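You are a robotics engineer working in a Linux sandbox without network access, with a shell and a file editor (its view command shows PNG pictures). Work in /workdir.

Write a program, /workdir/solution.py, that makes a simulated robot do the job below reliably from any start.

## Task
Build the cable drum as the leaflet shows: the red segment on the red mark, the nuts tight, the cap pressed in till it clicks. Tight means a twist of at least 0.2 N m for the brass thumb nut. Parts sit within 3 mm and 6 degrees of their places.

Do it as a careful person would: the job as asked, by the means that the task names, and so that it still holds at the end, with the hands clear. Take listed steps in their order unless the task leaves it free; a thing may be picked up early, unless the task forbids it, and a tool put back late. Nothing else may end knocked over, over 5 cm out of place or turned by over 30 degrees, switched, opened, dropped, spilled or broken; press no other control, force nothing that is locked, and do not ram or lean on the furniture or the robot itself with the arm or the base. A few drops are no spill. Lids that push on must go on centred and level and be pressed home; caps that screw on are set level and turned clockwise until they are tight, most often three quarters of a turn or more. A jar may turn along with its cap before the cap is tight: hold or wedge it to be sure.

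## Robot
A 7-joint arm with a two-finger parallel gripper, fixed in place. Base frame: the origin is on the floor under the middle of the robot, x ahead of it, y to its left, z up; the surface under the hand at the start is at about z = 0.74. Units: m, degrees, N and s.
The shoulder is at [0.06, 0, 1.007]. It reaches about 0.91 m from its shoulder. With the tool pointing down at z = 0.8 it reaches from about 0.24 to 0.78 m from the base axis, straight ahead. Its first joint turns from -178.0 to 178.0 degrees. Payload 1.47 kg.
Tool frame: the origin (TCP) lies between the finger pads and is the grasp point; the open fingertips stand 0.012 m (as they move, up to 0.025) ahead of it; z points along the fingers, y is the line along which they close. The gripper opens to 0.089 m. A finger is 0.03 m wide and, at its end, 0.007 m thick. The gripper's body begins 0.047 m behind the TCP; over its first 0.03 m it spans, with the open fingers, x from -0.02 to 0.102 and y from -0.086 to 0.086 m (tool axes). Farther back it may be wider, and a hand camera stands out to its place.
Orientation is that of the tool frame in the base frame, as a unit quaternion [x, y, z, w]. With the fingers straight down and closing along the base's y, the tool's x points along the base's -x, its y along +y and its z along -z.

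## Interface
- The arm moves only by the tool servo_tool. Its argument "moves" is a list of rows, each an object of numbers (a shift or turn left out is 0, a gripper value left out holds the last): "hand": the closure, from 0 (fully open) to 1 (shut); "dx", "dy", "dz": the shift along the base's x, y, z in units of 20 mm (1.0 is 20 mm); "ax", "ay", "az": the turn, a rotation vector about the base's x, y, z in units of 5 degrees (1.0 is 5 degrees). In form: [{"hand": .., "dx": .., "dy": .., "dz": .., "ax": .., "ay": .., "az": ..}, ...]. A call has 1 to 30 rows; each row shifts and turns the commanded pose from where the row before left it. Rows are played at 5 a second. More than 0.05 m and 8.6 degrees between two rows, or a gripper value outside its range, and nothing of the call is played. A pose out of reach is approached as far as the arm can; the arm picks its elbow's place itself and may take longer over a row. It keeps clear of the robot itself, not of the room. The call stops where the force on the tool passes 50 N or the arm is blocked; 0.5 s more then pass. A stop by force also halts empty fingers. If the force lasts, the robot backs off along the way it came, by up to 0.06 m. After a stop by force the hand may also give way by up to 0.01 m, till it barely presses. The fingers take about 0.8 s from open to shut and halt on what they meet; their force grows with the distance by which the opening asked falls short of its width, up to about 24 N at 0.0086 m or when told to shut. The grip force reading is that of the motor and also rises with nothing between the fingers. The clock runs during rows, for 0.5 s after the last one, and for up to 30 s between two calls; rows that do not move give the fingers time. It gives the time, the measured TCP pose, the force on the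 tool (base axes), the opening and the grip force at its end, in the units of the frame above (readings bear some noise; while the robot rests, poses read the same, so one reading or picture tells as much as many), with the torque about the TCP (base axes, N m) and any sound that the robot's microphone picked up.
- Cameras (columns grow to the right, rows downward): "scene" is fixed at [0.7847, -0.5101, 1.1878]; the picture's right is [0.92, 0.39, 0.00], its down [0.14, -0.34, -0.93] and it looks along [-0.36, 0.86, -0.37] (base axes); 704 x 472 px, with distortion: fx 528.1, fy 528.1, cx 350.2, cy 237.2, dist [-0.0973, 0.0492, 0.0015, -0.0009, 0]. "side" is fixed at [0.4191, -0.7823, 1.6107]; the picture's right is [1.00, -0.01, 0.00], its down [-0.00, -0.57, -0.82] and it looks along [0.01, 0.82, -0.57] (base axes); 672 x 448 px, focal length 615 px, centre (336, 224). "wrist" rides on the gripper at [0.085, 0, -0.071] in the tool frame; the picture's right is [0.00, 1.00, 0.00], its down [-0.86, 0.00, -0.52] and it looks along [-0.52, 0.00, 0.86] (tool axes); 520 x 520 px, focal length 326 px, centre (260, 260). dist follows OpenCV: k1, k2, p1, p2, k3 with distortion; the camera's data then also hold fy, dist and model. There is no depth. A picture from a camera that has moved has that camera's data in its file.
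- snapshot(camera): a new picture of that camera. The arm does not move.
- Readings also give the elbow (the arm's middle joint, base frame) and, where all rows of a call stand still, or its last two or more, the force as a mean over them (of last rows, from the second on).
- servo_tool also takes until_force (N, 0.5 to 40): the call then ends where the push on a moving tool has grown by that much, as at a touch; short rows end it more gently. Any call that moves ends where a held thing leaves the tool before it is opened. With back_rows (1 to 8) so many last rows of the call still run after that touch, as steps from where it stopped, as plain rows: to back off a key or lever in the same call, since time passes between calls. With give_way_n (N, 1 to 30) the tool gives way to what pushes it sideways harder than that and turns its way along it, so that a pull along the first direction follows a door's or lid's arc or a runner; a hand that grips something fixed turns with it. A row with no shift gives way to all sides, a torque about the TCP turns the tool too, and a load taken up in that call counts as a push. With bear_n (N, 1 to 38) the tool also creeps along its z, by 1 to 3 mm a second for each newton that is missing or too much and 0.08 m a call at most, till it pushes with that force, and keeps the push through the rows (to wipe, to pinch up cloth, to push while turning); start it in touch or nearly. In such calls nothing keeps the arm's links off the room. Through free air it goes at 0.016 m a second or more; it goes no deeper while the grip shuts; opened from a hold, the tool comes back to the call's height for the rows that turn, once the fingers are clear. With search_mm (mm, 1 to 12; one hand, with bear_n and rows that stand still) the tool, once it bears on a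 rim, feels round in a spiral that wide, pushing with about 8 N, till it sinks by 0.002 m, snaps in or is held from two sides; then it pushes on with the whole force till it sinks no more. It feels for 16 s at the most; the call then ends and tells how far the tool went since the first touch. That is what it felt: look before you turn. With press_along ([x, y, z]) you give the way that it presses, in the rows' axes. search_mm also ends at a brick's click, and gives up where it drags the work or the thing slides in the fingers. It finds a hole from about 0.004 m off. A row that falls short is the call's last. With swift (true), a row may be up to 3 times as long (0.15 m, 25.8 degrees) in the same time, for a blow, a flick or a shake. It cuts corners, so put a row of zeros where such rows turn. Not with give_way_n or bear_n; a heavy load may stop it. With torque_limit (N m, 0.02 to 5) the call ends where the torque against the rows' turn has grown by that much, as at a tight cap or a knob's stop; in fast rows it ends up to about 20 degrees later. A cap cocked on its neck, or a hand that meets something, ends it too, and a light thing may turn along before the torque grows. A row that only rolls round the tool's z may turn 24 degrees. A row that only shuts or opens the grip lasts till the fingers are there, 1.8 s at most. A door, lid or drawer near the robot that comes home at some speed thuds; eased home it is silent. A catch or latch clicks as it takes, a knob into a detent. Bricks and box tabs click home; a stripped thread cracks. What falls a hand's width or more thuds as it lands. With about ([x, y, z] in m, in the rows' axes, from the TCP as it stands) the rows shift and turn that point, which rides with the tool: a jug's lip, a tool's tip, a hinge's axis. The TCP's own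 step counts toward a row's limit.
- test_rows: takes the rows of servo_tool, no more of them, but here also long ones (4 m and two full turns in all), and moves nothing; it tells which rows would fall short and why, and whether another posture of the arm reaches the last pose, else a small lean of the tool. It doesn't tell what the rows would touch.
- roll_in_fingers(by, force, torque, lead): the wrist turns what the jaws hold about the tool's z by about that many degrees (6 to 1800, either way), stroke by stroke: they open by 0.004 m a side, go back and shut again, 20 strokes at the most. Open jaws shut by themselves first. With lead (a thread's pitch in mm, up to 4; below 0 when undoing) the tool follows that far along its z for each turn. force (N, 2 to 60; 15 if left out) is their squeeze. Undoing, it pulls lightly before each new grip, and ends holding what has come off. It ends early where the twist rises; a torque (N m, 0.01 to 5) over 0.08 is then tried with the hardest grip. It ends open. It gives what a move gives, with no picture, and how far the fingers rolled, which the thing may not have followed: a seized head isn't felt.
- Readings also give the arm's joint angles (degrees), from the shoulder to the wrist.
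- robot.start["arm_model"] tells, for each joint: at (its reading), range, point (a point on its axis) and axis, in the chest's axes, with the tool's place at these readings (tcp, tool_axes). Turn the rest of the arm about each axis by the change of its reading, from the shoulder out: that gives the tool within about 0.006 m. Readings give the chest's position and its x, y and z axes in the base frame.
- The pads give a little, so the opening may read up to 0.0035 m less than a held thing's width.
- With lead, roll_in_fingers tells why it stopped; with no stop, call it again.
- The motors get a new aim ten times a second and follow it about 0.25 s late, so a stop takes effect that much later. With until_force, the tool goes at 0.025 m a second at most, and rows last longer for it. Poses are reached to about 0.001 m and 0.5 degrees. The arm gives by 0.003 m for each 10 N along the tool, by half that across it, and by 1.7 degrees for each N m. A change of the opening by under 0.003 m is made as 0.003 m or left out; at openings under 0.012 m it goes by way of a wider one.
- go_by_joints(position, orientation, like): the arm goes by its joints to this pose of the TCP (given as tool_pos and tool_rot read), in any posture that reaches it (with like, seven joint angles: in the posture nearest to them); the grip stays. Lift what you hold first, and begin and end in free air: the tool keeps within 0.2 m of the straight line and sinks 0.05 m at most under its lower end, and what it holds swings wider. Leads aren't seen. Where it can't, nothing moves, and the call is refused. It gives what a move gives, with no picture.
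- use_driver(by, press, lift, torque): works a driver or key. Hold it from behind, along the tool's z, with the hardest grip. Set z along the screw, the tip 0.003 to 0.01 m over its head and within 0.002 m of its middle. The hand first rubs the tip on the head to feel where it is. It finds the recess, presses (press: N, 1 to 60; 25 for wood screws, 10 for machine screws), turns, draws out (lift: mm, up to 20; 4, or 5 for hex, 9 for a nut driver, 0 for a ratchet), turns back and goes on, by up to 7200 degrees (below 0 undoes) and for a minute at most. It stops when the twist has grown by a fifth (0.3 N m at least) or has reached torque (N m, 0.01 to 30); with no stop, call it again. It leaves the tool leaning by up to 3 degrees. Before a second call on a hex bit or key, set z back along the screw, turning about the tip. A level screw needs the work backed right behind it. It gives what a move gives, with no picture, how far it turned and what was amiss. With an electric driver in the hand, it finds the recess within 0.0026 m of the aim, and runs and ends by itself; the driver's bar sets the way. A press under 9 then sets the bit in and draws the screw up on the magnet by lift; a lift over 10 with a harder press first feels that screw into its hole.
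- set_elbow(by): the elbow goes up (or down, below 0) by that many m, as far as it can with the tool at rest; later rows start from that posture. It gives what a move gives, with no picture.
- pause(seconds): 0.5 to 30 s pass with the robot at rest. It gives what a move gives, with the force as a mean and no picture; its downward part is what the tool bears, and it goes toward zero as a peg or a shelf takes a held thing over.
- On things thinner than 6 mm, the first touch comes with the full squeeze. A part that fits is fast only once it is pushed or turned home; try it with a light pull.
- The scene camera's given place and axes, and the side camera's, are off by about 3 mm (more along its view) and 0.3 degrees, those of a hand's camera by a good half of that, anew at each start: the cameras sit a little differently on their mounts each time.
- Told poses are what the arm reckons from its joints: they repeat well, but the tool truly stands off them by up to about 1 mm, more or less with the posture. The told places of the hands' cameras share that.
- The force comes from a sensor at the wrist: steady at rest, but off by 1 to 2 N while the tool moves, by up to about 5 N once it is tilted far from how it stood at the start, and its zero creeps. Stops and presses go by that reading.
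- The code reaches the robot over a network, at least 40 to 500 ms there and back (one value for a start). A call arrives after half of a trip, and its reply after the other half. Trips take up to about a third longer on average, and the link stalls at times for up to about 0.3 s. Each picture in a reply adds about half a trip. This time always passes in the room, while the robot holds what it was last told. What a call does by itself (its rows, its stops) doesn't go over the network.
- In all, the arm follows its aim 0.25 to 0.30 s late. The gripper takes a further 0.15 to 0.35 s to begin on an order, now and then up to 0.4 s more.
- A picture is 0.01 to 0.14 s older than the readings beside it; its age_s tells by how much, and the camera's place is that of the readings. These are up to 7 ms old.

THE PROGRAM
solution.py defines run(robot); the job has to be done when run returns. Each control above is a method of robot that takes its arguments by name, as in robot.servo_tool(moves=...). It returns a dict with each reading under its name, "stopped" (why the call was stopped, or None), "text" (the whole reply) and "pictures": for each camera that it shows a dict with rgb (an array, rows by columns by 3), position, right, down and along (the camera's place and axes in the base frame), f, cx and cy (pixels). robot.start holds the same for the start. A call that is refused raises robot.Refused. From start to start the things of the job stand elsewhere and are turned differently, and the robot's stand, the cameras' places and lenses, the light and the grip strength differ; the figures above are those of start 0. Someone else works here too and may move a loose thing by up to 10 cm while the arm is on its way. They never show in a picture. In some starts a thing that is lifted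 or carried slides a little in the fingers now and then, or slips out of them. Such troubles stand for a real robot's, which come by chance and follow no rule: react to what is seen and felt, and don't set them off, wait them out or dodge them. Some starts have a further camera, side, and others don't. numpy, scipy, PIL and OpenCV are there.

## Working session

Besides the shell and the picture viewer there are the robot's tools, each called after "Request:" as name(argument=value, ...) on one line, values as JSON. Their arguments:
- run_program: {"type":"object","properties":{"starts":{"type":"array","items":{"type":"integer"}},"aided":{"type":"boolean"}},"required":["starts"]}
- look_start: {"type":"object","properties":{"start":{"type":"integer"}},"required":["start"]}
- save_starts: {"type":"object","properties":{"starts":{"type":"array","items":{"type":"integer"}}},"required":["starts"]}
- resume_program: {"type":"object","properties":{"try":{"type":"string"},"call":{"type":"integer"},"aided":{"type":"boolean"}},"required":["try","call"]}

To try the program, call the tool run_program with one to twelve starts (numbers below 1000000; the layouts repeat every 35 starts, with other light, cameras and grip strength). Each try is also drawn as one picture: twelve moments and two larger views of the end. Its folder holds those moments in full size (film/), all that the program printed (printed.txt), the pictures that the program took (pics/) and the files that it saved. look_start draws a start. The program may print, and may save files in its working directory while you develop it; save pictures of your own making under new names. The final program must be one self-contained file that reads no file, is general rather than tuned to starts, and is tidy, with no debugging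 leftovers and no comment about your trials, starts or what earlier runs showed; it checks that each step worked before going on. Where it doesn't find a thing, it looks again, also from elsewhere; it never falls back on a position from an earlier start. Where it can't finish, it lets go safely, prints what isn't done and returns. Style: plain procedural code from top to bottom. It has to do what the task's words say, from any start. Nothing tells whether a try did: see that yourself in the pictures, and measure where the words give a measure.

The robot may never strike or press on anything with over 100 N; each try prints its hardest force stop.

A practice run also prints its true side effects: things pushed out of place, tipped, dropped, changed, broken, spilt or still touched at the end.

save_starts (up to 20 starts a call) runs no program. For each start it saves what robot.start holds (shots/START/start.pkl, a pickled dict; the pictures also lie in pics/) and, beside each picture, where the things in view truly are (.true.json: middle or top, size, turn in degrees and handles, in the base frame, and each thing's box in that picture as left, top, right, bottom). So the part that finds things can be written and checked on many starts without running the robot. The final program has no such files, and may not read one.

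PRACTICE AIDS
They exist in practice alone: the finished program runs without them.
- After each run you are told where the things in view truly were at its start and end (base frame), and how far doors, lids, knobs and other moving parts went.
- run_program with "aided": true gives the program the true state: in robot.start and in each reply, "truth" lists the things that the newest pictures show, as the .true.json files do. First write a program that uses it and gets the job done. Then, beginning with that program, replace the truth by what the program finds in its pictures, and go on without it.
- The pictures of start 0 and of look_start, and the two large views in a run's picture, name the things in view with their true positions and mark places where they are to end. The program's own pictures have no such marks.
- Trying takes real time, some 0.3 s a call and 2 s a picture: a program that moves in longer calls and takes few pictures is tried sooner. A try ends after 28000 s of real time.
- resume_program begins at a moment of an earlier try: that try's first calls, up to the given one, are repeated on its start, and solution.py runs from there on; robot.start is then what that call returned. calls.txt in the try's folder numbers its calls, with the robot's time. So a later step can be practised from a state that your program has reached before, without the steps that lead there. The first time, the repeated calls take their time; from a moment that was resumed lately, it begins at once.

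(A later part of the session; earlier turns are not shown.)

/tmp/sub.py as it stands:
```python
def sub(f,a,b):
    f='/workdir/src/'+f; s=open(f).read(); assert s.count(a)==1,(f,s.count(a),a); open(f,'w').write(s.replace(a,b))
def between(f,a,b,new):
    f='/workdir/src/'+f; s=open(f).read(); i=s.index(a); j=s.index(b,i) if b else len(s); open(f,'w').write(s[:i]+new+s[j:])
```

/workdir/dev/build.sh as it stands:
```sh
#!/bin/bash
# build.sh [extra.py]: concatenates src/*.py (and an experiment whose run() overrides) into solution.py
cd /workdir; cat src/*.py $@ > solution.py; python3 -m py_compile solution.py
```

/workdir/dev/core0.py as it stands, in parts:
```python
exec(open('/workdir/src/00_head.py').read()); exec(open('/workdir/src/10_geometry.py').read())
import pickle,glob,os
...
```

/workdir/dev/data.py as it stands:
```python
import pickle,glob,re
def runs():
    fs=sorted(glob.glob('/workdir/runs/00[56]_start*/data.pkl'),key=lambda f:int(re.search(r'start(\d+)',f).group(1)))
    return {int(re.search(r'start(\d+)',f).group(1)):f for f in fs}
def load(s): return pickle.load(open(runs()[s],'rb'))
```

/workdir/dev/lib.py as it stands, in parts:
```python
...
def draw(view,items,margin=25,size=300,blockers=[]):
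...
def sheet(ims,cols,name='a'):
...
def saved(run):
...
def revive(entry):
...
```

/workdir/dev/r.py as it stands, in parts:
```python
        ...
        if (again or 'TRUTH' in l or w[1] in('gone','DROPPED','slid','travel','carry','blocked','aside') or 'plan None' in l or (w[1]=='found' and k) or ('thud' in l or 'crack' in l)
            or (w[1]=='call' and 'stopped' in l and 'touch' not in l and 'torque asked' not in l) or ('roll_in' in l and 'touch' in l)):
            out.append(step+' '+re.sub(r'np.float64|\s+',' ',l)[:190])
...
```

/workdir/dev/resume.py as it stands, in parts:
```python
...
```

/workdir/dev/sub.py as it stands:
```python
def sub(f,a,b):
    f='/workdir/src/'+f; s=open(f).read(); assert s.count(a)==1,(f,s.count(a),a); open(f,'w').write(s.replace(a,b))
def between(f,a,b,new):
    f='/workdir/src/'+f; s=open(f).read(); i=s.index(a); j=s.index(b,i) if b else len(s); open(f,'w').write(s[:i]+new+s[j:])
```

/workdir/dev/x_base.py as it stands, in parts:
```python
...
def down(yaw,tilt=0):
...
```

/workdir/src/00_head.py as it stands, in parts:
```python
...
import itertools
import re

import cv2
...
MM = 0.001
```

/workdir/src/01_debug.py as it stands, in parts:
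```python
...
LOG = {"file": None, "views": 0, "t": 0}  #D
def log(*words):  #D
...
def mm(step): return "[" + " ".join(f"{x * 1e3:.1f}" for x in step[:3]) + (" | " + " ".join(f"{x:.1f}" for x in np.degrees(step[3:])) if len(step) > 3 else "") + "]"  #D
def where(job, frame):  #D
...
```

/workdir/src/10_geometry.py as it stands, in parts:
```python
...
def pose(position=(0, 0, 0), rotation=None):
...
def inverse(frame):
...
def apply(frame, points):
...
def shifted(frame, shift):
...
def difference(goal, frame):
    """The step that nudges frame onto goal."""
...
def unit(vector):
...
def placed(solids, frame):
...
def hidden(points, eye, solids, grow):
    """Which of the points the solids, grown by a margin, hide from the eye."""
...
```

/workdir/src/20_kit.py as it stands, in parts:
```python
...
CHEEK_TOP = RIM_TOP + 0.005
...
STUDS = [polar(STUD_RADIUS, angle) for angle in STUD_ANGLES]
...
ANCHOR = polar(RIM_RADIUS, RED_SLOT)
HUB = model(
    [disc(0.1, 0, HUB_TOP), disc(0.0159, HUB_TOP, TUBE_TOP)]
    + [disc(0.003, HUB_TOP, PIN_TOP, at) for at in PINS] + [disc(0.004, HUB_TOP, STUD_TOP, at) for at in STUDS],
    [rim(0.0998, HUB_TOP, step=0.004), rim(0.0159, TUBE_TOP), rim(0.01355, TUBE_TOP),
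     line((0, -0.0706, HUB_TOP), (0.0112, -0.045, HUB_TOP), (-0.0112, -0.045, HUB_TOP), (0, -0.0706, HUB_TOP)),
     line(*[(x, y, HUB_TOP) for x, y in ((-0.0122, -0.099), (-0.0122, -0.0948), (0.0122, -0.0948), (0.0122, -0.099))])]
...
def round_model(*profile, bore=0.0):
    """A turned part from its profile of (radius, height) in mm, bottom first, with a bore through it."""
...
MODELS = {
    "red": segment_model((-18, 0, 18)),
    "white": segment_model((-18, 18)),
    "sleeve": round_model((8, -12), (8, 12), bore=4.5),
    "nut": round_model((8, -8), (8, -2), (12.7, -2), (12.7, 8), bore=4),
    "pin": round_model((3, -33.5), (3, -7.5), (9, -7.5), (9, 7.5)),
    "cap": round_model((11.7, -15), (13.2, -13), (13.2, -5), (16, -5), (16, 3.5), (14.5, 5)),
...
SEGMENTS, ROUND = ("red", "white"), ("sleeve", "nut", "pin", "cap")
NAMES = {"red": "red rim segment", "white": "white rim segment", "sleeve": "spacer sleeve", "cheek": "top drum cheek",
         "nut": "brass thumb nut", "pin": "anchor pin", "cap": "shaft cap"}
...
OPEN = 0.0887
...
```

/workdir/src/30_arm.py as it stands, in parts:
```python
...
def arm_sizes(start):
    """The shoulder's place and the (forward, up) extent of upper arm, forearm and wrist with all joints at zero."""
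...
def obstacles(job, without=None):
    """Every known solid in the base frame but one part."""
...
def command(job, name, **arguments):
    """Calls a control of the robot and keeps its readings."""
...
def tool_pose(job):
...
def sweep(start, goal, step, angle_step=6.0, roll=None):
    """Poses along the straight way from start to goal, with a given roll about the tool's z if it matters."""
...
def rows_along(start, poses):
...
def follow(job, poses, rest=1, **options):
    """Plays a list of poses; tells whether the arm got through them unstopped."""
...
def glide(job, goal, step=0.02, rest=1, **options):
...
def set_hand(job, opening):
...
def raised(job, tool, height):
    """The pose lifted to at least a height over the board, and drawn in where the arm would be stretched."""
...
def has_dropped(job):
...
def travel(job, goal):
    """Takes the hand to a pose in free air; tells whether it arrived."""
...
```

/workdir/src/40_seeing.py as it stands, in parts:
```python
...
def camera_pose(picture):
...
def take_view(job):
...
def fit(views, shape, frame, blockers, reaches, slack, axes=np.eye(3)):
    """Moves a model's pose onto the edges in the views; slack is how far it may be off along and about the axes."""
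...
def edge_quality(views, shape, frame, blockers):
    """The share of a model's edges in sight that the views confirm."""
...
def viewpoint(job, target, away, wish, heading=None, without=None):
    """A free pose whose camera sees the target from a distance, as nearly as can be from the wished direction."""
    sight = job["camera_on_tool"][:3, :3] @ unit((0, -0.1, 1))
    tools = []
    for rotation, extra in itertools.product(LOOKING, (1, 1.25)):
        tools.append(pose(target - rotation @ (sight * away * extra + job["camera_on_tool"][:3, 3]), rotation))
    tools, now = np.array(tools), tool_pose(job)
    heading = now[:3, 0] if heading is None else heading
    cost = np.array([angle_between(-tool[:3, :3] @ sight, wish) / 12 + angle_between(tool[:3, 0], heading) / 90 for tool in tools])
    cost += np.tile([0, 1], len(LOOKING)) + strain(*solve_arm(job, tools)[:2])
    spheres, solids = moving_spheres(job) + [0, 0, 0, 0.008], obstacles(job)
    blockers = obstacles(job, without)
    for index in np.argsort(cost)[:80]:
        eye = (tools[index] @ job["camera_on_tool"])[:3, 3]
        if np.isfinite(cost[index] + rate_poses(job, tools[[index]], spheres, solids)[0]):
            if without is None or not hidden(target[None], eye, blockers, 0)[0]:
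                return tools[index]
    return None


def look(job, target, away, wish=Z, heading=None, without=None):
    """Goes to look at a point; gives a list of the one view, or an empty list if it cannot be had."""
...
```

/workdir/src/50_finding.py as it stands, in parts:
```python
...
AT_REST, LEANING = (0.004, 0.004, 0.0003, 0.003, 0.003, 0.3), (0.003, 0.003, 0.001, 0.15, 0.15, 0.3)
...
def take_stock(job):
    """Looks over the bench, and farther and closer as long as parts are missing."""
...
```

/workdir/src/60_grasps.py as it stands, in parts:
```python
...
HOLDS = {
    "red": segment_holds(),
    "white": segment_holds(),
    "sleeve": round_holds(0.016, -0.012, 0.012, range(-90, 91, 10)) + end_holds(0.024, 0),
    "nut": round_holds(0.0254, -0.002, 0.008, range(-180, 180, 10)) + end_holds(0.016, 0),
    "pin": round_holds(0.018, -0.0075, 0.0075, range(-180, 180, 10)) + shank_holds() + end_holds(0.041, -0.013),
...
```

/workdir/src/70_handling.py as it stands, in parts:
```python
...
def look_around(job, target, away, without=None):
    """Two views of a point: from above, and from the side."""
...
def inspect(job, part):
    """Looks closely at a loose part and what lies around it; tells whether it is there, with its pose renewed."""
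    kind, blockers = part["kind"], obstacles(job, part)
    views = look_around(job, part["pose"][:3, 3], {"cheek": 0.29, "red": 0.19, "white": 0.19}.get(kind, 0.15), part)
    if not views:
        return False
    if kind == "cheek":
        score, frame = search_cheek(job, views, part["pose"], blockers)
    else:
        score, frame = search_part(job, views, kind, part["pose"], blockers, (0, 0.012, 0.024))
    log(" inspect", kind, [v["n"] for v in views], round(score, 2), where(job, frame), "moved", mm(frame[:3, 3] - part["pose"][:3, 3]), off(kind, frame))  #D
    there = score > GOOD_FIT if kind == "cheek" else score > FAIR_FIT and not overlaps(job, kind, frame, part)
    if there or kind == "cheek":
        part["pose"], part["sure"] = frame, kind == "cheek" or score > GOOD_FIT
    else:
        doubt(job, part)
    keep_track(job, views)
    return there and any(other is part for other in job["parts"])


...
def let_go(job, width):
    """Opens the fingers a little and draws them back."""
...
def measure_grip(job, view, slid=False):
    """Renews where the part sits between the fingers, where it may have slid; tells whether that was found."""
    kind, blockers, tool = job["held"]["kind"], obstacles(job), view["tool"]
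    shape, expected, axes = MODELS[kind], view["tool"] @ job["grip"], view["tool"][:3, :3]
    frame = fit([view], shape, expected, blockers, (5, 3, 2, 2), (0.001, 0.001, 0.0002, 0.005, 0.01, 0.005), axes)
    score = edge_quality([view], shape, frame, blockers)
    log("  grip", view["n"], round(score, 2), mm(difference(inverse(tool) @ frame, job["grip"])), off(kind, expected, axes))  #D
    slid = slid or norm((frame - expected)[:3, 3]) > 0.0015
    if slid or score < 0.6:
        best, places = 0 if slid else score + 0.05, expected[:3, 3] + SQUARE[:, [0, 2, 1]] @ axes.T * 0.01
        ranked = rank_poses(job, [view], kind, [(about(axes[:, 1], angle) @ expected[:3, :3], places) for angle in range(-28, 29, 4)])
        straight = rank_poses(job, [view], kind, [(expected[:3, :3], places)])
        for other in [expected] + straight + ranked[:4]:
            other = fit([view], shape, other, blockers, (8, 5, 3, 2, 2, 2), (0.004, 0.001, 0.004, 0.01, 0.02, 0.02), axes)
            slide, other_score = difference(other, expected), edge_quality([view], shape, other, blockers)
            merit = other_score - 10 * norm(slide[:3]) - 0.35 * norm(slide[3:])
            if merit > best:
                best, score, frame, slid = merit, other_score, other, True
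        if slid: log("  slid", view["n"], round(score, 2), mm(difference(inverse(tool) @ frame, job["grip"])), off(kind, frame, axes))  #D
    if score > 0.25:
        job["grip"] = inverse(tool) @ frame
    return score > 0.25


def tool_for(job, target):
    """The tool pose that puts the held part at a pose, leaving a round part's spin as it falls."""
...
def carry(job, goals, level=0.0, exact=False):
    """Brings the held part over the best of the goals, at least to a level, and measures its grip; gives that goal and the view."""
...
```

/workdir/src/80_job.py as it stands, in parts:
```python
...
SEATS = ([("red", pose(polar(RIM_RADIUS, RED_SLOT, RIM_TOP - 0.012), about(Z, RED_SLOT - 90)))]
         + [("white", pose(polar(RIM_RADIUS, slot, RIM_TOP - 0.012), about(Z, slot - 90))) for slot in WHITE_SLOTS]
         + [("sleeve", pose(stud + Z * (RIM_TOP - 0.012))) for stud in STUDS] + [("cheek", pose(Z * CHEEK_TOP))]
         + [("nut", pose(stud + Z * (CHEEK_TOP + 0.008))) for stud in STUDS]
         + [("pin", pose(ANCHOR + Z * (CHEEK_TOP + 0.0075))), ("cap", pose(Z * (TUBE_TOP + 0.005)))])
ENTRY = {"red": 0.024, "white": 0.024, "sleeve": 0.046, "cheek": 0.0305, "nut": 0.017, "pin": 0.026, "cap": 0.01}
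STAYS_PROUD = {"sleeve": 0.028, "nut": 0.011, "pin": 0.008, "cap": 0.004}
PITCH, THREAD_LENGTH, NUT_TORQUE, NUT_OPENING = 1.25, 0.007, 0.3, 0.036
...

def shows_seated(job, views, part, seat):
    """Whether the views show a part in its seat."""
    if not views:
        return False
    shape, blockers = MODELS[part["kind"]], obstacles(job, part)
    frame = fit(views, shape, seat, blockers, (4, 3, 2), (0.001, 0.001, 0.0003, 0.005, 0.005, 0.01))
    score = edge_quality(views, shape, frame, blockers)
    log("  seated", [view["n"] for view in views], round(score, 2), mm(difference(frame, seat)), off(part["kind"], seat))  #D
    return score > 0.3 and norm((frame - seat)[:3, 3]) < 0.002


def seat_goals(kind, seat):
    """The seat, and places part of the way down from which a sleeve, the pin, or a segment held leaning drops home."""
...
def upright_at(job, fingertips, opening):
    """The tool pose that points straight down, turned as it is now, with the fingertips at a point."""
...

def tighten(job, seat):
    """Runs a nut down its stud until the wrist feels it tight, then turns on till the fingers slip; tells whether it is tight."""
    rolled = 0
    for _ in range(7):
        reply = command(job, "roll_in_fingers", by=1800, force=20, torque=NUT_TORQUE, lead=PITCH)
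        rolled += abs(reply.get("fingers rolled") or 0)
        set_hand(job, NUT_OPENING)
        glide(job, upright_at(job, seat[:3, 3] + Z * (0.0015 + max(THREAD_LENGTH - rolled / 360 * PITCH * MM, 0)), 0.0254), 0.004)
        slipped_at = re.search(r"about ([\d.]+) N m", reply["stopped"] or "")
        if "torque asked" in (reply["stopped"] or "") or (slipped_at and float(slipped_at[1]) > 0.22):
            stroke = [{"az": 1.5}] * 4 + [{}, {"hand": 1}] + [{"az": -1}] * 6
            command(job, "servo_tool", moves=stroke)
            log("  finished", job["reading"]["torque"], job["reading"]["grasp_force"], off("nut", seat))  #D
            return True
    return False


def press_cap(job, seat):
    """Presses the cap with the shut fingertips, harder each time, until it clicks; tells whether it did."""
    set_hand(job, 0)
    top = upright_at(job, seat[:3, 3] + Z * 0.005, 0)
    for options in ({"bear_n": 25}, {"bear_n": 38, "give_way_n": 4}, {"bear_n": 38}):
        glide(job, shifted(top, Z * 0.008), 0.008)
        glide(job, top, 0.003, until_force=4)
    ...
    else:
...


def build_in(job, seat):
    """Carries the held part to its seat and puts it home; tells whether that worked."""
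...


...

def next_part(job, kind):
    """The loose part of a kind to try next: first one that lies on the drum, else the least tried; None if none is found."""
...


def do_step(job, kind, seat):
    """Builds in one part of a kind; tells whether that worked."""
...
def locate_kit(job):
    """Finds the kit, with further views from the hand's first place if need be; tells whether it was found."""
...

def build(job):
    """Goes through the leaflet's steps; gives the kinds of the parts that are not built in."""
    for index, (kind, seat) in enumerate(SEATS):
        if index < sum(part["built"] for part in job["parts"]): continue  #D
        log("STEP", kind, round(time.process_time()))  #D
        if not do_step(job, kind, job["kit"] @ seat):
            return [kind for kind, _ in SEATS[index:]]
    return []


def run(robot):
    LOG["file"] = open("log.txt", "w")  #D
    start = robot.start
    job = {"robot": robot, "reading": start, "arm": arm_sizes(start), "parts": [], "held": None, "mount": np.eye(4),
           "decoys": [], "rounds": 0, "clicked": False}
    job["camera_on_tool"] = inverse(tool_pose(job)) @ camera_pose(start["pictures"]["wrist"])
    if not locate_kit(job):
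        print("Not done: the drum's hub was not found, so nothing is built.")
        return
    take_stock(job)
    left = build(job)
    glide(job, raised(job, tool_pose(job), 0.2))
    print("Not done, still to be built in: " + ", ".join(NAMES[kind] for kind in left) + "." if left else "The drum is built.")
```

```bash
cd /workdir && cat > /tmp/p.py <<'E'
exec(open('/workdir/dev/lib.py').read())
S=saved('017_start17'); ims=[]
for n in (145,146,157,135,148,160):
    job,v=revive(S[n-1]); j2=S[n][1] if n in(146,) else job
    if n in(145,146): pin=[p for p in S[146][1]['parts'] if p['kind']=='pin'][0]['pose']
    elif n==157: pin=[p for p in S[158][1]['parts'] if p['kind']=='pin'][0]['pose']
    else: pin=v['tool']@S[n][1]['grip']
    t=[t for t in v['truth'] if 'pin' in t['name']][0]; print(n,t,pin[:3,3],pin[:3,2])
    ims.append(draw(v,[(MODELS['pin'],pin)],20,420))
sheet(ims,3)
E
python3 /tmp/p.py
```

```text
145 {'name': 'anchor pin', 'centre': [0.457, 0.43, 0.763], 'size': [0.018, 0.018, 0.041], 'yaw': 126.0, 'tilt': 91, 'foot_top_z': [0.75, 0.775]} [0.446 0.424 0.761] [-0.766 -0.643  0.   ]
146 {'name': 'anchor pin', 'centre': [0.457, 0.43, 0.763], 'size': [0.018, 0.018, 0.041], 'yaw': 126.0, 'tilt': 91, 'foot_top_z': [0.75, 0.775]} [0.446 0.424 0.761] [-0.766 -0.643  0.   ]
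157 {'name': 'anchor pin', 'centre': [0.462, 0.437, 0.763], 'size': [0.018, 0.018, 0.041], 'yaw': 125.0, 'tilt': 91, 'foot_top_z': [0.751, 0.774]} [0.452 0.431 0.761] [-0.77  -0.637 -0.017]
135 {'name': 'anchor pin', 'centre': [0.554, 0.293, 0.843], 'size': [0.018, 0.018, 0.041], 'yaw': 104.0, 'tilt': 0, 'foot_top_z': [0.823, 0.864]} [0.552 0.295 0.853] [-0.099  0.097  0.99 ]
148 {'name': 'anchor pin', 'centre': [0.555, 0.291, 0.843], 'size': [0.018, 0.018, 0.041], 'yaw': 97.0, 'tilt': 1, 'foot_top_z': [0.823, 0.864]} [0.554 0.294 0.856] [-0.001 -0.004  1.   ]
160 {'name': 'anchor pin', 'centre': [0.555, 0.293, 0.842], 'size': [0.018, 0.018, 0.041], 'yaw': 104.0, 'tilt': 1, 'foot_top_z': [0.822, 0.863]} [0.554 0.295 0.854] [-0.005  0.002  1.   ]
```

View /workdir/view/a.png

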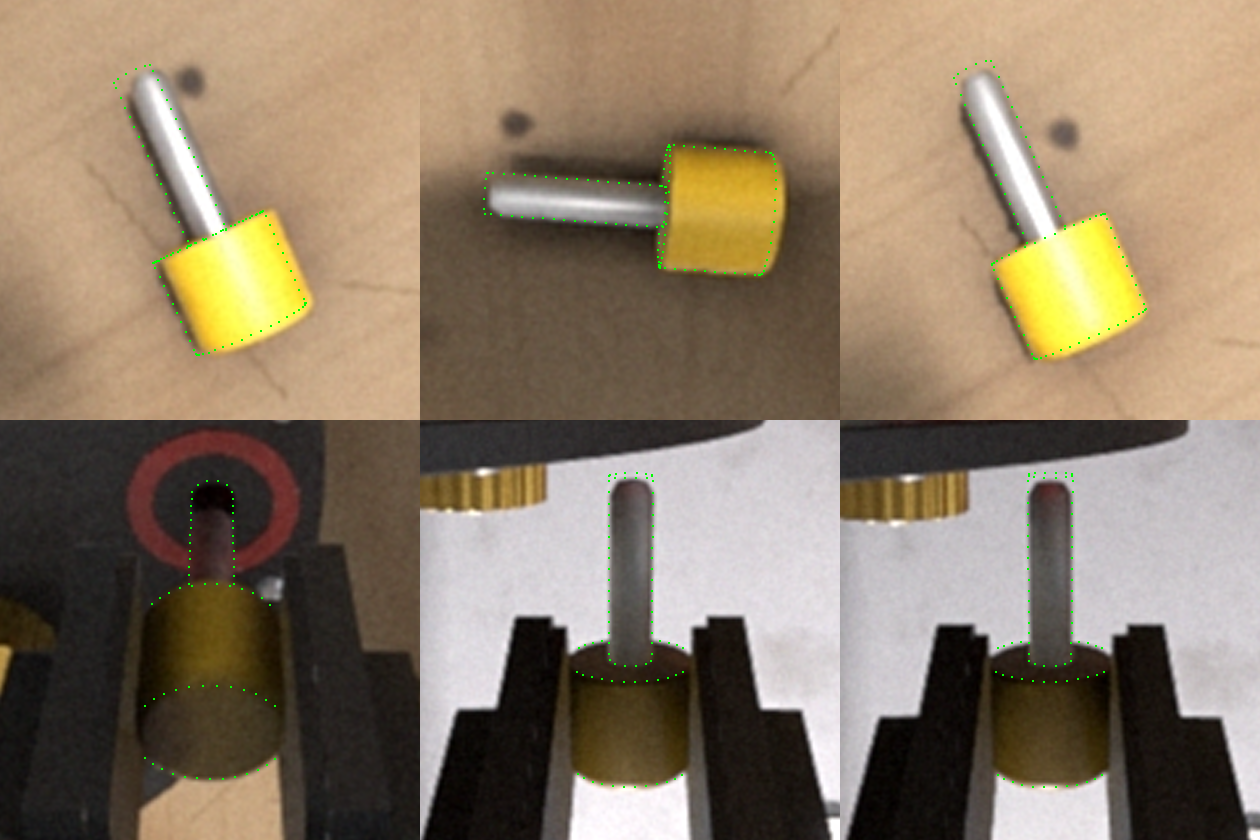

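```bash
cd /workdir && cat > dev/x_nut.py <<'E'

def run(robot):
    LOG["file"]=open("log.txt","w")
    job={"robot":robot,"reading":robot.start,"clicked":False}
    def truth():
        r=robot.snapshot(camera="wrist"); th=r["truth"]; th=th["things"] if isinstance(th,dict) else th
        p=tool_pose(job)[:3,3]
        n=min([t for t in th if "nut" in t["name"]],key=lambda t:norm(p-t["centre"]))
        print("   nut",n["centre"],n["yaw"],[(t["centre"],t["yaw"]) for t in th if "cheek" in t["name"]])
    def show(tag,r):
        job["reading"]=r
        print(tag,"t%.1f"%r["t"],"j7",r["joint angles"][6],r["tool_pos"],r["torque"],r["wrist_force"],r.get("fingers rolled"),r.get("strokes"),(r["stopped"] or "")[:60])
    show("start",robot.start); truth()
    show("undo plain",robot.roll_in_fingers(by=-500,force=15)); truth()
    show("on plain",robot.roll_in_fingers(by=300,force=15)); truth()
    for k in range(2):
        j7=job["reading"]["joint angles"][6]; n=int((j7+140)/23)
        show("back",robot.servo_tool(moves=[{"hand":1-0.036/OPEN}]+[{"az":4.6}]*n+[{}]))
        show("fwd",robot.servo_tool(moves=[{"hand":1}]+[{"az":-4.6,"dz":-0.004}]*12+[{}],torque_limit=0.12)); truth()
    show("on plain",robot.roll_in_fingers(by=600,force=15)); truth()
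E
dev/build.sh dev/x_nut.py
```

```text
(no output)
```

Request:
resume_program(try="017_start16", call=297, aided=true)

```text
start 16: the program ran to its end; ended at 881 s after 13 calls; force stops 0; side effects: none; picture: runs/019_start16/film.png
truly, at the start (base frame, m): red rim segment middle [0.38, 0.548, 0.765], turned -154.0 degrees; white rim segment middle [0.316, 0.633, 0.765], turned 142.0 degrees; white rim segment middle [0.447, 0.595, 0.765], turned -47.0 degrees; white rim segment middle [0.338, 0.761, 0.765], turned 152.0 degrees; white rim segment middle [0.334, 0.482, 0.765], turned -44.0 degrees; white rim segment middle [0.192, 0.627, 0.763], turned 138.0 degrees; top drum cheek middle [0.723, 0.242, 0.771], turned -45.0 degrees; spacer sleeve middle [0.236, 0.505, 0.766], turned 134.0 degrees; spacer sleeve middle [0.411, 0.358, 0.766], turned -45.0 degrees; spacer sleeve middle [0.303, 0.457, 0.766], turned 121.0 degrees; anchor pin middle [0.682, 0.088, 0.776], turned -45.0 degrees; brass thumb nut middle [0.453, 0.254, 0.752], turned 135.0 degrees; brass thumb nut middle [0.515, 0.222, 0.761], turned -120.0 degrees; brass thumb nut middle [0.576, 0.194, 0.761], turned -45.0 degrees; shaft cap middle [0.627, 0.139, 0.763], turned -45.0 degrees
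truly, at the end (base frame, m): red rim segment middle [0.487, 0.367, 0.799], turned -45.0 degrees; white rim segment middle [0.562, 0.347, 0.799], turned 15.0 degrees; white rim segment middle [0.618, 0.401, 0.799], turned 75.0 degrees; top drum cheek middle [0.543, 0.422, 0.822], turned -46.0 degrees; spacer sleeve middle [0.58, 0.384, 0.8], turned 30.0 degrees; anchor pin middle [0.682, 0.088, 0.776], turned -45.0 degrees; brass thumb nut middle [0.453, 0.254, 0.752], turned 135.0 degrees; brass thumb nut middle [0.515, 0.222, 0.761], turned -120.0 degrees; brass thumb nut middle [0.557, 0.474, 0.824], turned -24.0 degrees; shaft cap middle [0.627, 0.139, 0.763], turned -45.0 degrees; drum hub middle [0.543, 0.422, 0.798], turned -45.0 degrees; drum parts board middle [0.521, 0.401, 0.76], turned -45.0 degrees; drum leaflet middle [0.692, 0.575, 0.873], turned -46.0 degrees
start t756.5 j7 162.9 [0.5555, 0.4751, 0.8518] [-0.05, 0.04, 0.0] [0.4, 0.3, 0.5] None None 
   nut [0.557, 0.474, 0.825] -93.0 [([0.543, 0.422, 0.822], -45.0)]
undo plain t787.7 j7 30.5 [0.5558, 0.4749, 0.8513] [-0.09, -0.02, 0.0] [-0.1, 0.6, 0.2] -500.0 4 
   nut [0.557, 0.474, 0.826] 47.0 [([0.543, 0.422, 0.822], -45.0)]
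on plain t808.3 j7 143.0 [0.5556, 0.474, 0.8512] [-0.07, -0.07, 0.0] [-0.3, 0.5, 0.3] 300.0 3 
   nut [0.556, 0.474, 0.825] 108.0 [([0.543, 0.422, 0.822], -45.0)]
back t812.2 j7 -115.4 [0.5556, 0.4739, 0.8514] [-0.04, -0.03, -0.01] [-0.1, 0.2, 0.4] None None 
fwd t816.8 j7 143.2 [0.5559, 0.4749, 0.8515] [0.06, 0.04, 0.01] [-0.2, 2.9, 2.3] None None 
   nut [0.556, 0.474, 0.824] -168.0 [([0.543, 0.422, 0.822], -45.0)]
back t821.1 j7 -115.5 [0.556, 0.4739, 0.8505] [-0.09, -0.03, -0.01] [0.0, 0.6, 0.5] None None 
fwd t825.1 j7 80.9 [0.5573, 0.4733, 0.8499] [-0.06, -0.06, 0.0] [2.1, 0.2, 0.9] None None stopped in row 11: the torque grew by the amount asked; the 
   nut [0.556, 0.474, 0.824] -21.0 [([0.543, 0.422, 0.822], -45.0)]
on plain t880.2 j7 136.7 [0.5562, 0.4743, 0.8509] [-0.08, -0.01, 0.0] [0.1, 0.5, 0.1] 600.0 6 
   nut [0.557, 0.474, 0.824] -24.0 [([0.543, 0.422, 0.822], -46.0)]
```

```bash
cd /workdir; cat runs/019_start16/printed.txt | cut -c1-220
```

```text
start t756.5 j7 162.9 [0.5555, 0.4751, 0.8518] [-0.05, 0.04, 0.0] [0.4, 0.3, 0.5] None None 
   nut [0.557, 0.474, 0.825] -93.0 [([0.543, 0.422, 0.822], -45.0)]
undo plain t787.7 j7 30.5 [0.5558, 0.4749, 0.8513] [-0.09, -0.02, 0.0] [-0.1, 0.6, 0.2] -500.0 4 
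   nut [0.557, 0.474, 0.826] 47.0 [([0.543, 0.422, 0.822], -45.0)]
on plain t808.3 j7 143.0 [0.5556, 0.474, 0.8512] [-0.07, -0.07, 0.0] [-0.3, 0.5, 0.3] 300.0 3 
   nut [0.556, 0.474, 0.825] 108.0 [([0.543, 0.422, 0.822], -45.0)]
back t812.2 j7 -115.4 [0.5556, 0.4739, 0.8514] [-0.04, -0.03, -0.01] [-0.1, 0.2, 0.4] None None 
fwd t816.8 j7 143.2 [0.5559, 0.4749, 0.8515] [0.06, 0.04, 0.01] [-0.2, 2.9, 2.3] None None 
   nut [0.556, 0.474, 0.824] -168.0 [([0.543, 0.422, 0.822], -45.0)]
back t821.1 j7 -115.5 [0.556, 0.4739, 0.8505] [-0.09, -0.03, -0.01] [0.0, 0.6, 0.5] None None 
fwd t825.1 j7 80.9 [0.5573, 0.4733, 0.8499] [-0.06, -0.06, 0.0] [2.1, 0.2, 0.9] None None stopped in row 11: the torque grew by the amount asked; the 
   nut [0.556, 0.474, 0.824] -21.0 [([0.543, 0.422, 0.822], -45.0)]
on plain t880.2 j7 136.7 [0.5562, 0.4743, 0.8509] [-0.08, -0.01, 0.0] [0.1, 0.5, 0.1] 600.0 6 
   nut [0.557, 0.474, 0.824] -24.0 [([0.543, 0.422, 0.822], -46.0)]
```

```bash
cd /workdir
cat > /tmp/e.py <<'E'
exec(open('/workdir/dev/sub.py').read())
sub('20_kit.py','round_model((3, -33.5), (3, -7.5), (9, -7.5), (9, 7.5))','round_model((1.8, -33.5), (3, -31.5), (3, -7.5), (9, -7.5), (9, 6.8), (8.3, 7.5))')
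sub('40_seeing.py','hidden(target[None], eye, blockers, 0)[0]','hidden(target[None], eye, blockers, -0.004)[0]')
sub('70_handling.py','''    views = look_around(job, part["pose"][:3, 3], {"cheek": 0.29, "red": 0.19, "white": 0.19}.get(kind, 0.15), part)
''','''    away = {"cheek": 0.29, "red": 0.19, "white": 0.19}.get(kind, 0.15)
    views = look_around(job, part["pose"][:3, 3], away, None if kind == "cheek" else part)
''')
sub('70_handling.py','- 0.35 * norm(slide[3:])','- (0.9 if kind in ROUND else 0.35) * norm(slide[3:])')
sub('80_job.py','(CHEEK_TOP + 0.008))) for stud in STUDS]','(CHEEK_TOP + 0.008))) for stud in STUDS[::-1]]')
between('80_job.py','STAYS_PROUD =','def shows_seated','''STAYS_PROUD = {"sleeve": 0.028, "nut": 0.011, "pin": 0.016, "cap": 0.004}
TAPS = MM * np.array([(0, 0), (-1.2, 0), (1.2, 0), (-2.4, 0), (2.4, 0), (-0.6, 1.2), (-0.6, -1.2)])
PITCH, THREAD_LENGTH, TIGHT, NUT_OPENING = 0.00125, 0.007, 0.2, 0.034


def the_cheek(job):
    return next(part for part in job["parts"] if part["kind"] == "cheek")


def anchor_seat(job, seat):
    """The pin's seat, midway between the segment's hole and that of the cheek, which turns a little with the nuts."""
    cheek, views = the_cheek(job), look_around(job, seat[:3, 3], 0.16)
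    if views:
        cheek["pose"] = fit(views, MODELS["cheek"], cheek["pose"], obstacles(job, cheek), (6, 4, 3, 2), (0.002, 0.002, 0.0002, 1e-4, 1e-4, 0.03))
    log("anchor", where(job, cheek["pose"]), mm((apply(cheek["pose"], ANCHOR) - seat[:3, 3]) @ job["kit"][:3, :3]))  #D
    return shifted(seat, (apply(cheek["pose"], ANCHOR) - seat[:3, 3]) * [0.5, 0.5, 0])


def sighted(job, view, target):
    """The target as this view of the drum shows it, which takes out the arm's own error at this posture."""
    own = the_cheek(job) if job["held"]["kind"] == "pin" else None
    shape, frame = (MODELS["cheek"], own["pose"]) if own else (HUB, job["kit"])
    covers = placed(MODELS[job["held"]["kind"]]["solids"], view["tool"] @ job["grip"])
    covers += [solid for part in job["parts"] if part["built"] and part is not own for solid in placed(MODELS[part["kind"]]["solids"], part["pose"])]
    return fit([view], shape, frame, covers, (4, 3, 2), (0.0003, 0.0003, 0.00005, 1e-4, 1e-4, 0.001)) @ inverse(frame) @ target


def tap_in(job, goal, taps, allowed):
    """Lowers the tool to a goal, and a little aside of it each time the part lands on a rim; tells whether it got down."""
    side, top = unit(goal[:3, 1] * [1, 1, 0]), tool_pose(job)[2, 3] - goal[2, 3]
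    for ahead, aside in taps:
        aim = shifted(goal, np.cross(Z, side) * ahead + side * aside)
        glide(job, shifted(aim, Z * top), 0.004, 0)
        follow(job, [shifted(aim, Z * height) for height in np.linspace(top, -0.002, int(top / 0.0025) + 3)], 1, until_force=8)
        height = tool_pose(job)[2, 3] - goal[2, 3]
        log("  lowered", mm(difference(tool_pose(job), goal)), job["reading"]["wrist_force"])  #D
        if has_dropped(job) or height < allowed:
            return not has_dropped(job)
        top = min(top, height + 0.004)
    return False


def lower_in(job, seat, target, view):
    """Lowers the held part onto its pins, stud or hole, aiming anew when it does not go in; tells whether it went in."""
    allowed, start = max(0.003, STAYS_PROUD.get(job["held"]["kind"], 0) - (target - seat)[2, 3]), tool_pose(job)[2, 3]
    for attempt, count in enumerate((1, 3, len(TAPS), len(TAPS))):
        goal = tool_for(job, sighted(job, view, target))
        if tap_in(job, goal, TAPS[:count], allowed):
            return True
        if has_dropped(job):
            break
        glide(job, shifted(goal, Z * (start - goal[2, 3])), 0.006)
        view = take_view(job)
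        if has_dropped(job) or not measure_grip(job, view, slid=attempt == 2):
            break
    return False


''')
between('80_job.py','def tighten','def press_cap','''def roll_rows(degrees):
    """Rows that roll the upright tool clockwise and down along the thread, or back if the angle is below 0."""
    count = int(abs(degrees) / 23) + 1
    return [{"az": -degrees / count / 5, "dz": -max(degrees, 0) / count / 360 * PITCH / 0.02}] * count


def wind_back(job, fingertips, degrees):
    """Opens the fingers round the nut, centres them on it and rolls the wrist back."""
    centring = rows_along(tool_pose(job), sweep(tool_pose(job), upright_at(job, fingertips, 0.0254), 0.004))
    command(job, "servo_tool", moves=[{"hand": 1 - NUT_OPENING / OPEN}] + centring + roll_rows(-degrees) + [{}])


def twist_felt(job, fingertips):
    """Turns the nut on in small steps with the hardest grip; gives the greatest twist that the wrist felt."""
    wind_back(job, fingertips, 40)
    zero, twist = job["reading"]["torque"][2], 0
    set_hand(job, 0)
    for _ in range(13):
        twist = max(twist, command(job, "servo_tool", moves=roll_rows(3))["torque"][2] - zero)
        if twist > 1.2 * TIGHT:
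            break
    log("  twist", round(twist, 2), job["reading"]["grasp_force"])  #D
    return twist


def tighten(job, seat):
    """Runs a nut down its stud stroke by stroke and twists it fast; tells whether it is tight."""
    axis, rolled = np.r_[(tool_pose(job) @ job["grip"])[:2, 3], seat[2, 3] + 0.0015], 0
    for stroke in range(16):
        fingertips = axis + Z * max(THREAD_LENGTH - rolled / 360 * PITCH, 0)
        wind_back(job, fingertips, max(job["reading"]["joint angles"][6] + 135, 0))
        before = job["reading"]["joint angles"][6]
        stopped = command(job, "servo_tool", moves=[{"hand": 1}] + roll_rows(270), torque_limit=0.12)["stopped"]
        rolled += (job["reading"]["joint angles"][6] - before) if stopped else 270
        if (stopped or stroke > 9) and twist_felt(job, fingertips) > 1.04 * TIGHT:
            return True
    return False


def press_down(job, point):
    """Pushes with the shut fingertips down to a point, as far as a gentle force takes them."""
    set_hand(job, 0)
    goal = upright_at(job, point, 0)
    if travel(job, shifted(goal, Z * 0.03)):
        glide(job, goal, 0.002, until_force=10)
        glide(job, shifted(goal, Z * 0.04), 0.008)
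    set_hand(job, 0.05)


''')
between('80_job.py','def build_in','def next_part','''def is_seated(job, part, seat):
    """Whether a part is seen in its seat, from where the hand is or else on a closer look."""
    return shows_seated(job, [take_view(job)], part, seat) or shows_seated(job, look_around(job, seat[:3, 3], 0.16), part, seat)


def build_in(job, seat):
    """Carries the held part to its seat and puts it home; tells whether it is there."""
    part, kind = job["held"], job["held"]["kind"]
    job["clicked"] = False
    target, view = carry(job, seat_goals(kind, seat), seat[2, 3] + ENTRY[kind] + 0.005, exact=True)
    if target is None or not lower_in(job, seat, target, view):
        return False
    width = job["reading"]["opening"]
    fast = kind == "nut" and tighten(job, seat)
    let_go(job, width)
    fast = fast or (kind == "cap" and press_cap(job, seat))
    seated = is_seated(job, part, seat)
    if not seated and kind in (*SEGMENTS, "pin"):
        press_down(job, seat[:3, 3] + Z * MODELS[kind]["edges"][:, 2].max())
        seated = is_seated(job, part, seat)
    if fast or seated:
        part["pose"], part["built"] = seat, True
    if fast and not seated:
        job["amiss"].append(f"the {NAMES[kind]} is fast but was not seen in its seat")
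    if seated and not fast and kind in ("nut", "cap"):
        job["amiss"].append(f"the {NAMES[kind]} " + ("is not tight" if kind == "nut" else "has not clicked"))
    return part["built"]


def fitting_holds(kind):
    """The holds with which a part can be built in; those that bring the camera too low to see the seat cost more."""
    holds = [hold for hold in HOLDS[kind] if abs(hold["tool"][2, 1]) < 0.1 and hold["width"] > 0.01 and np.allclose(hold["tip"], np.eye(4))]
    return [dict(hold, cost=hold["cost"] + max(-hold["tilt"] - 25, 0) / 15) for hold in holds if hold["tilt"] == 0 or kind not in ("nut", "cap")]


''')
between('80_job.py','def build(job)',None,'''def build(job):
    """Goes through the leaflet's steps, and stops at one that fails."""
    for index, (kind, seat) in enumerate(SEATS):
        if index < sum(part["built"] for part in job["parts"]): continue  #D
        log("STEP", kind, round(time.process_time()))  #D
        seat = job["kit"] @ seat
        if not do_step(job, kind, anchor_seat(job, seat) if kind == "pin" else seat):
            job["amiss"].append("still to be built in: " + ", ".join(NAMES[kind] for kind, _ in SEATS[index:]))
            return


def run(robot):
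    LOG["file"] = open("log.txt", "w")  #D
    start = robot.start
    job = {"robot": robot, "reading": start, "arm": arm_sizes(start), "parts": [], "held": None, "mount": np.eye(4),
           "decoys": [], "rounds": 0, "clicked": False, "amiss": []}
    job["camera_on_tool"] = inverse(tool_pose(job)) @ camera_pose(start["pictures"]["wrist"])
    if not locate_kit(job):
        print("Not done: the drum's hub was not found, so nothing is built.")
        return
    take_stock(job)
    build(job)
    glide(job, raised(job, tool_pose(job), 0.2))
    print("Not done: " + "; ".join(job["amiss"]) + "." if job["amiss"] else "The drum is built.")
''')
sub('00_head.py','import re\n','')
E
python3 /tmp/e.py && dev/build.sh && grep -n "seen_kit\|re\.search" -r src dev/t_aim.py dev/t_layouts.py; grep -n '"pin"\]\["solids"\]\|\["solids"\]\[-1\]' src/*.py | cut -c1-200
```

```text
dev/t_aim.py:26:    k1=seen_kit(job,v); k2=fit([v],HUB,job['kit'],covers,(4,3,2),(.001,.001,.001,1e-4,1e-4,.01))
src/50_finding.py:166:        footprint = (abs(along) < 0.041) & (abs(across) < 0.014) if kind in SEGMENTS else np.hypot(x, y) < MODELS[kind]["solids"][-1][1][0]
src/60_grasps.py:61:    head = spheres_on(MODELS["pin"]["solids"][-1:], 0.003, 0)[:, :3]
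```

```bash
cd /workdir && python3 - <<'E'
exec(open('/workdir/dev/sub.py').read())
sub('60_grasps.py','MODELS["pin"]["solids"][-1:]','MODELS["pin"]["solids"][2:]')
E
cat > /tmp/p.py <<'E'
exec(open('/workdir/dev/lib.py').read())
S=saved('017_start17')
pairs=[]
for a in (132,145,157,169):
    job,v=revive(S[a-1]); _,w=revive(S[a]); pin=[p for p in S[a+1][1]['parts'] if p['kind']=='pin'][0]['pose']; pairs.append(([v,w],pin))
for prof in ([(3,-33.5),(3,-7.5),(9,-7.5),(9,7.5)],[(1.8,-33.5),(3,-31.5),(3,-7.5),(9,-7.5),(9,6.8),(8.3,7.5)],[(1.8,-33.5),(3,-31.5),(3,-7.5),(9,-7.5),(9,6.3),(7.8,7.5)],[(1.8,-33.5),(3,-31.5),(3,-6.5),(9,-6.5),(9,6.3),(7.8,7.5)],[(1.8,-33.5),(3,-31.5),(3,-7),(9,-7),(9,6.3),(7.8,7.5)],[(2,-33.5),(3,-32.5),(3,-7),(9,-7),(9,6.5),(8,7.5)],[(2,-33.5),(3,-32.5),(3,-6.5),(9,-6.5),(9,7.5)]):
    m=round_model(*prof); print(prof,[round(edge_quality(V,m,fit(V,m,p,[],(4,3,2,2),LEANING),[]),2) for V,p in pairs])
E
python3 /tmp/p.py
cat > dev/b_nut.py <<'E'
def body(job):
    job["amiss"]=[]; job["reading"]=job["robot"].start
    part=job["held"]; seat=job["kit"]@pose(STUDS[0]+Z*(CHEEK_TOP+0.008))
    job["grip"]=inverse(tool_pose(job))@seat
    print("tight",tighten(job,seat)); let_go(job,0.0254); print(is_seated(job,part,seat)); part["pose"],part["built"]=seat,True
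    seat=anchor_seat(job,job["kit"]@SEATS[-2][1])
    print(do_step(job,"pin",seat)); press_down(job,seat[:3,3]+Z*0.0075); print(job["amiss"])
E
python3 dev/resume.py 017_start16 81 dev/b_nut.py
```

```text
[(3, -33.5), (3, -7.5), (9, -7.5), (9, 7.5)] [np.float64(0.69), np.float64(0.61), np.float64(0.63), np.float64(0.61)]
[(1.8, -33.5), (3, -31.5), (3, -7.5), (9, -7.5), (9, 6.8), (8.3, 7.5)] [np.float64(0.75), np.float64(0.52), np.float64(0.55), np.float64(0.54)]
[(1.8, -33.5), (3, -31.5), (3, -7.5), (9, -7.5), (9, 6.3), (7.8, 7.5)] [np.float64(0.71), np.float64(0.48), np.float64(0.51), np.float64(0.5)]
[(1.8, -33.5), (3, -31.5), (3, -6.5), (9, -6.5), (9, 6.3), (7.8, 7.5)] [np.float64(0.7), np.float64(0.36), np.float64(0.38), np.float64(0.36)]
[(1.8, -33.5), (3, -31.5), (3, -7), (9, -7), (9, 6.3), (7.8, 7.5)] [np.float64(0.69), np.float64(0.42), np.float64(0.44), np.float64(0.42)]
[(2, -33.5), (3, -32.5), (3, -7), (9, -7), (9, 6.5), (8, 7.5)] [np.float64(0.71), np.float64(0.45), np.float64(0.47), np.float64(0.45)]
[(2, -33.5), (3, -32.5), (3, -6.5), (9, -6.5), (9, 7.5)] [np.float64(0.69), np.float64(0.5), np.float64(0.49), np.float64(0.43)]
resume 017_start16 call 289
```

```bash
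cd /workdir && python3 - <<'E'
s=open('/tmp/p.py').read(); i=s.index('for prof in'); j=s.index('):\n    m=')
open('/tmp/p.py','w').write(s[:i]+'for prof in ([(3,-33.5),(3,-7.5),(9,-7.5),(9,7.5)],[(1.8,-33.5),(3,-31.5),(3,-7.5),(9,-7.5),(9,7.5)],[(3,-33),(3,-7.5),(9,-7.5),(9,7.5)],[(3,-32.5),(3,-7.5),(9,-7.5),(9,7.5)],[(3,-33),(3,-8),(9,-8),(9,7.5)],[(3,-33),(3,-8.5),(9,-8.5),(9,7.5)],[(3,-33),(3,-8),(8.8,-8),(8.8,7.5)],[(2.8,-33),(2.8,-8),(9,-8),(9,7.5)]'+s[j:].replace('round(edge','round(float(edge').replace(',[]),2)',',[])),2)'))
E
python3 /tmp/p.py
```

```text
[(3, -33.5), (3, -7.5), (9, -7.5), (9, 7.5)] [0.69, 0.61, 0.63, 0.61]
[(1.8, -33.5), (3, -31.5), (3, -7.5), (9, -7.5), (9, 7.5)] [0.69, 0.58, 0.61, 0.6]
[(3, -33), (3, -7.5), (9, -7.5), (9, 7.5)] [0.69, 0.61, 0.64, 0.63]
[(3, -32.5), (3, -7.5), (9, -7.5), (9, 7.5)] [0.69, 0.6, 0.64, 0.63]
[(3, -33), (3, -8), (9, -8), (9, 7.5)] [0.7, 0.63, 0.67, 0.64]
[(3, -33), (3, -8.5), (9, -8.5), (9, 7.5)] [0.7, 0.63, 0.67, 0.65]
[(3, -33), (3, -8), (8.8, -8), (8.8, 7.5)] [0.7, 0.63, 0.68, 0.66]
[(2.8, -33), (2.8, -8), (9, -8), (9, 7.5)] [0.7, 0.63, 0.67, 0.65]
```

```bash
cd /workdir && python3 - <<'E'
exec(open('/workdir/dev/sub.py').read())
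sub('20_kit.py','round_model((1.8, -33.5), (3, -31.5), (3, -7.5), (9, -7.5), (9, 6.8), (8.3, 7.5))','round_model((3, -33.3), (3, -7.8), (9, -7.8), (9, 7.5))')
sub('60_grasps.py','MODELS["pin"]["solids"][2:]','MODELS["pin"]["solids"][-1:]')
E
python3 dev/resume.py 017_start16 81 dev/b_nut.py
```

```text
resume 017_start16 call 289
```

Request:
resume_program(try="017_start16", call=297, aided=true)

```text
start 16: the program ran to its end; ended at 1032 s after 176 calls; force stops 0; side effects: none; picture: runs/020_start16/film.png
truly, at the start (base frame, m): red rim segment middle [0.38, 0.548, 0.765], turned -154.0 degrees; white rim segment middle [0.316, 0.633, 0.765], turned 142.0 degrees; white rim segment middle [0.447, 0.595, 0.765], turned -47.0 degrees; white rim segment middle [0.338, 0.761, 0.765], turned 152.0 degrees; white rim segment middle [0.334, 0.482, 0.765], turned -44.0 degrees; white rim segment middle [0.192, 0.627, 0.763], turned 138.0 degrees; top drum cheek middle [0.723, 0.242, 0.771], turned -45.0 degrees; spacer sleeve middle [0.236, 0.505, 0.766], turned 134.0 degrees; spacer sleeve middle [0.411, 0.358, 0.766], turned -45.0 degrees; spacer sleeve middle [0.303, 0.457, 0.766], turned 121.0 degrees; anchor pin middle [0.682, 0.088, 0.776], turned -45.0 degrees; brass thumb nut middle [0.453, 0.254, 0.752], turned 135.0 degrees; brass thumb nut middle [0.515, 0.222, 0.761], turned -120.0 degrees; brass thumb nut middle [0.576, 0.194, 0.761], turned -45.0 degrees; shaft cap middle [0.627, 0.139, 0.763], turned -45.0 degrees
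truly, at the end (base frame, m): red rim segment middle [0.487, 0.367, 0.799], turned -45.0 degrees; white rim segment middle [0.562, 0.347, 0.799], turned 15.0 degrees; white rim segment middle [0.618, 0.402, 0.799], turned 75.0 degrees; top drum cheek middle [0.543, 0.422, 0.822], turned -45.0 degrees; spacer sleeve middle [0.58, 0.384, 0.8], turned 30.0 degrees; anchor pin middle [0.483, 0.364, 0.811], turned -45.0 degrees; brass thumb nut middle [0.453, 0.254, 0.752], turned 135.0 degrees; brass thumb nut middle [0.515, 0.222, 0.761], turned -120.0 degrees; brass thumb nut middle [0.557, 0.474, 0.824], turned -23.0 degrees; shaft cap middle [0.627, 0.139, 0.763], turned -45.0 degrees; drum hub middle [0.543, 0.422, 0.798], turned -45.0 degrees; drum parts board middle [0.521, 0.401, 0.76], turned -45.0 degrees; drum leaflet middle [0.692, 0.575, 0.873], turned -46.0 degrees
tight True
True
True
[]
```

```bash
cd /workdir; cut -c1-200 runs/020_start16/log.txt
```

```text
765       call 2  {'torque_limit': 0.12} F [0.2, 0.0, 2.8] {}
774       call 4  {'torque_limit': 0.12} F [-1.9, -1.6, 7.4] {}
783       call 6  {'torque_limit': 0.12} F [0.6, -0.3, 2.4] {}
792       call 8  {'torque_limit': 0.12} F [-0.5, -1.3, 8.2] {}
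799       call 10  {'torque_limit': 0.12} F [0.1, 0.6, 0.3] {'stopped': 'row 4: the torque grew by the amount asked'}
815   twist 0.04 14.9
820       call 27  {'torque_limit': 0.12} F [-1.4, 0.4, 0.2] {'stopped': 'row 4: the torque grew by the amount asked'}
836   twist 0.02 14.4
841       call 44  {'torque_limit': 0.12} F [-0.8, 1.1, 0.5] {'stopped': 'row 4: the torque grew by the amount asked'}
847       call 48   F [-0.2, 0.7, 1.9] {'stopped': 'row 1: the held thing left the tool'}
858   twist 0 15.1
862       call 61  {'torque_limit': 0.12} F [-1.0, 0.7, 0.5] {'stopped': 'row 4: the torque grew by the amount asked'}
868       call 64   F [-0.1, 0.4, 1.3] {'stopped': 'row 1: the held thing left the tool'}
879   twist 0 15.6
884       call 78  {'torque_limit': 0.12} F [0.0, 0.4, 1.4] {'stopped': 'row 3: the held thing left the tool'}
888       call 80   F [0.2, 0.5, 1.3] {'stopped': 'row 1: the held thing left the tool'}
901   twist 0.01 17.1
905       call 95  {'torque_limit': 0.12} F [0.2, 1.8, 0.5] {'stopped': 'row 3: the torque grew by the amount asked'}
909       call 97   F [0.0, 0.7, 1.6] {'stopped': 'row 1: the held thing left the tool'}
922   twist 0.01 16.2
926       call 112  {'torque_limit': 0.12} F [1.8, 2.2, 0.1] {'stopped': 'row 4: the torque grew by the amount asked'}
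931       call 114   F [0.6, 0.3, 1.2] {'stopped': 'row 1: the held thing left the tool'}
943   twist 0 16.1
948       call 129  {'torque_limit': 0.12} F [-0.9, 0.2, 0.4] {'stopped': 'row 3: the torque grew by the amount asked'}
964   twist 0.23 20.9
968   seated [1] 0.75 [-1.3 0.1 -0.1 | 0.0 -0.0 -0.0] 
980 anchor [0.5 0.1 63.7] tilt 0 yaw -0 [-0.2 0.1 -7.8]
990  inspect pin [4, 5] 0.72 [335.4 -138.0 35.7] tilt 0 yaw 45 moved [0.1 -0.6 0.2] 
990  plan (0.44, 'w18 t0 c0.4 g16', '[-0.1 -83.0 92.6] tilt 180 yaw 165')
998  last look 6 0.66 [0.3 0.1 -0.0 | 0.0 0.0 -0.0] 
1005  gripped 0.0177 [-0.4 0.5 -0.1 | 0.0 0.5 -0.0] [0.4, 0.4, 0.8]
1011   grip 7 0.34 [0.7 -0.2 0.0 | 0.0 -0.1 0.0] 
1017   lowered [-0.2 0.0 -0.7 | -0.1 -0.2 0.0] [0.2, -0.4, 2.8]
1021   seated [8] 0.7 [0.2 -0.1 -0.0 | 0.0 0.0 -0.0] 
```

```bash
cd /workdir && python3 - <<'E'
exec(open('/workdir/dev/sub.py').read())
between('80_job.py','def tighten','def press_down','''def tighten(job, seat):
    """Runs a nut down its stud stroke by stroke and twists it fast; tells whether it is tight."""
    fingertips = np.r_[(tool_pose(job) @ job["grip"])[:2, 3], seat[2, 3] + 0.0022]
    for stroke in range(16):
        wind_back(job, fingertips, max(job["reading"]["joint angles"][6] + 135, 0))
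        stopped = command(job, "servo_tool", moves=[{"hand": 1}] + roll_rows(270), torque_limit=0.12)["stopped"]
        if (stopped or stroke > 9) and twist_felt(job, fingertips) > 1.04 * TIGHT:
            return True
    return False


''')
sub('80_job.py','PITCH, THREAD_LENGTH, TIGHT, NUT_OPENING = 0.00125, 0.007, 0.2, 0.034','PITCH, TIGHT, NUT_OPENING = 0.00125, 0.2, 0.034')
E
sed -i "s/'torque asked' not in l/'torque grew' not in l/; s/or ('roll_in' in l and 'touch' in l))/or w[1]=='twist')/" dev/r.py
dev/build.sh
```

```text
(no output)
```

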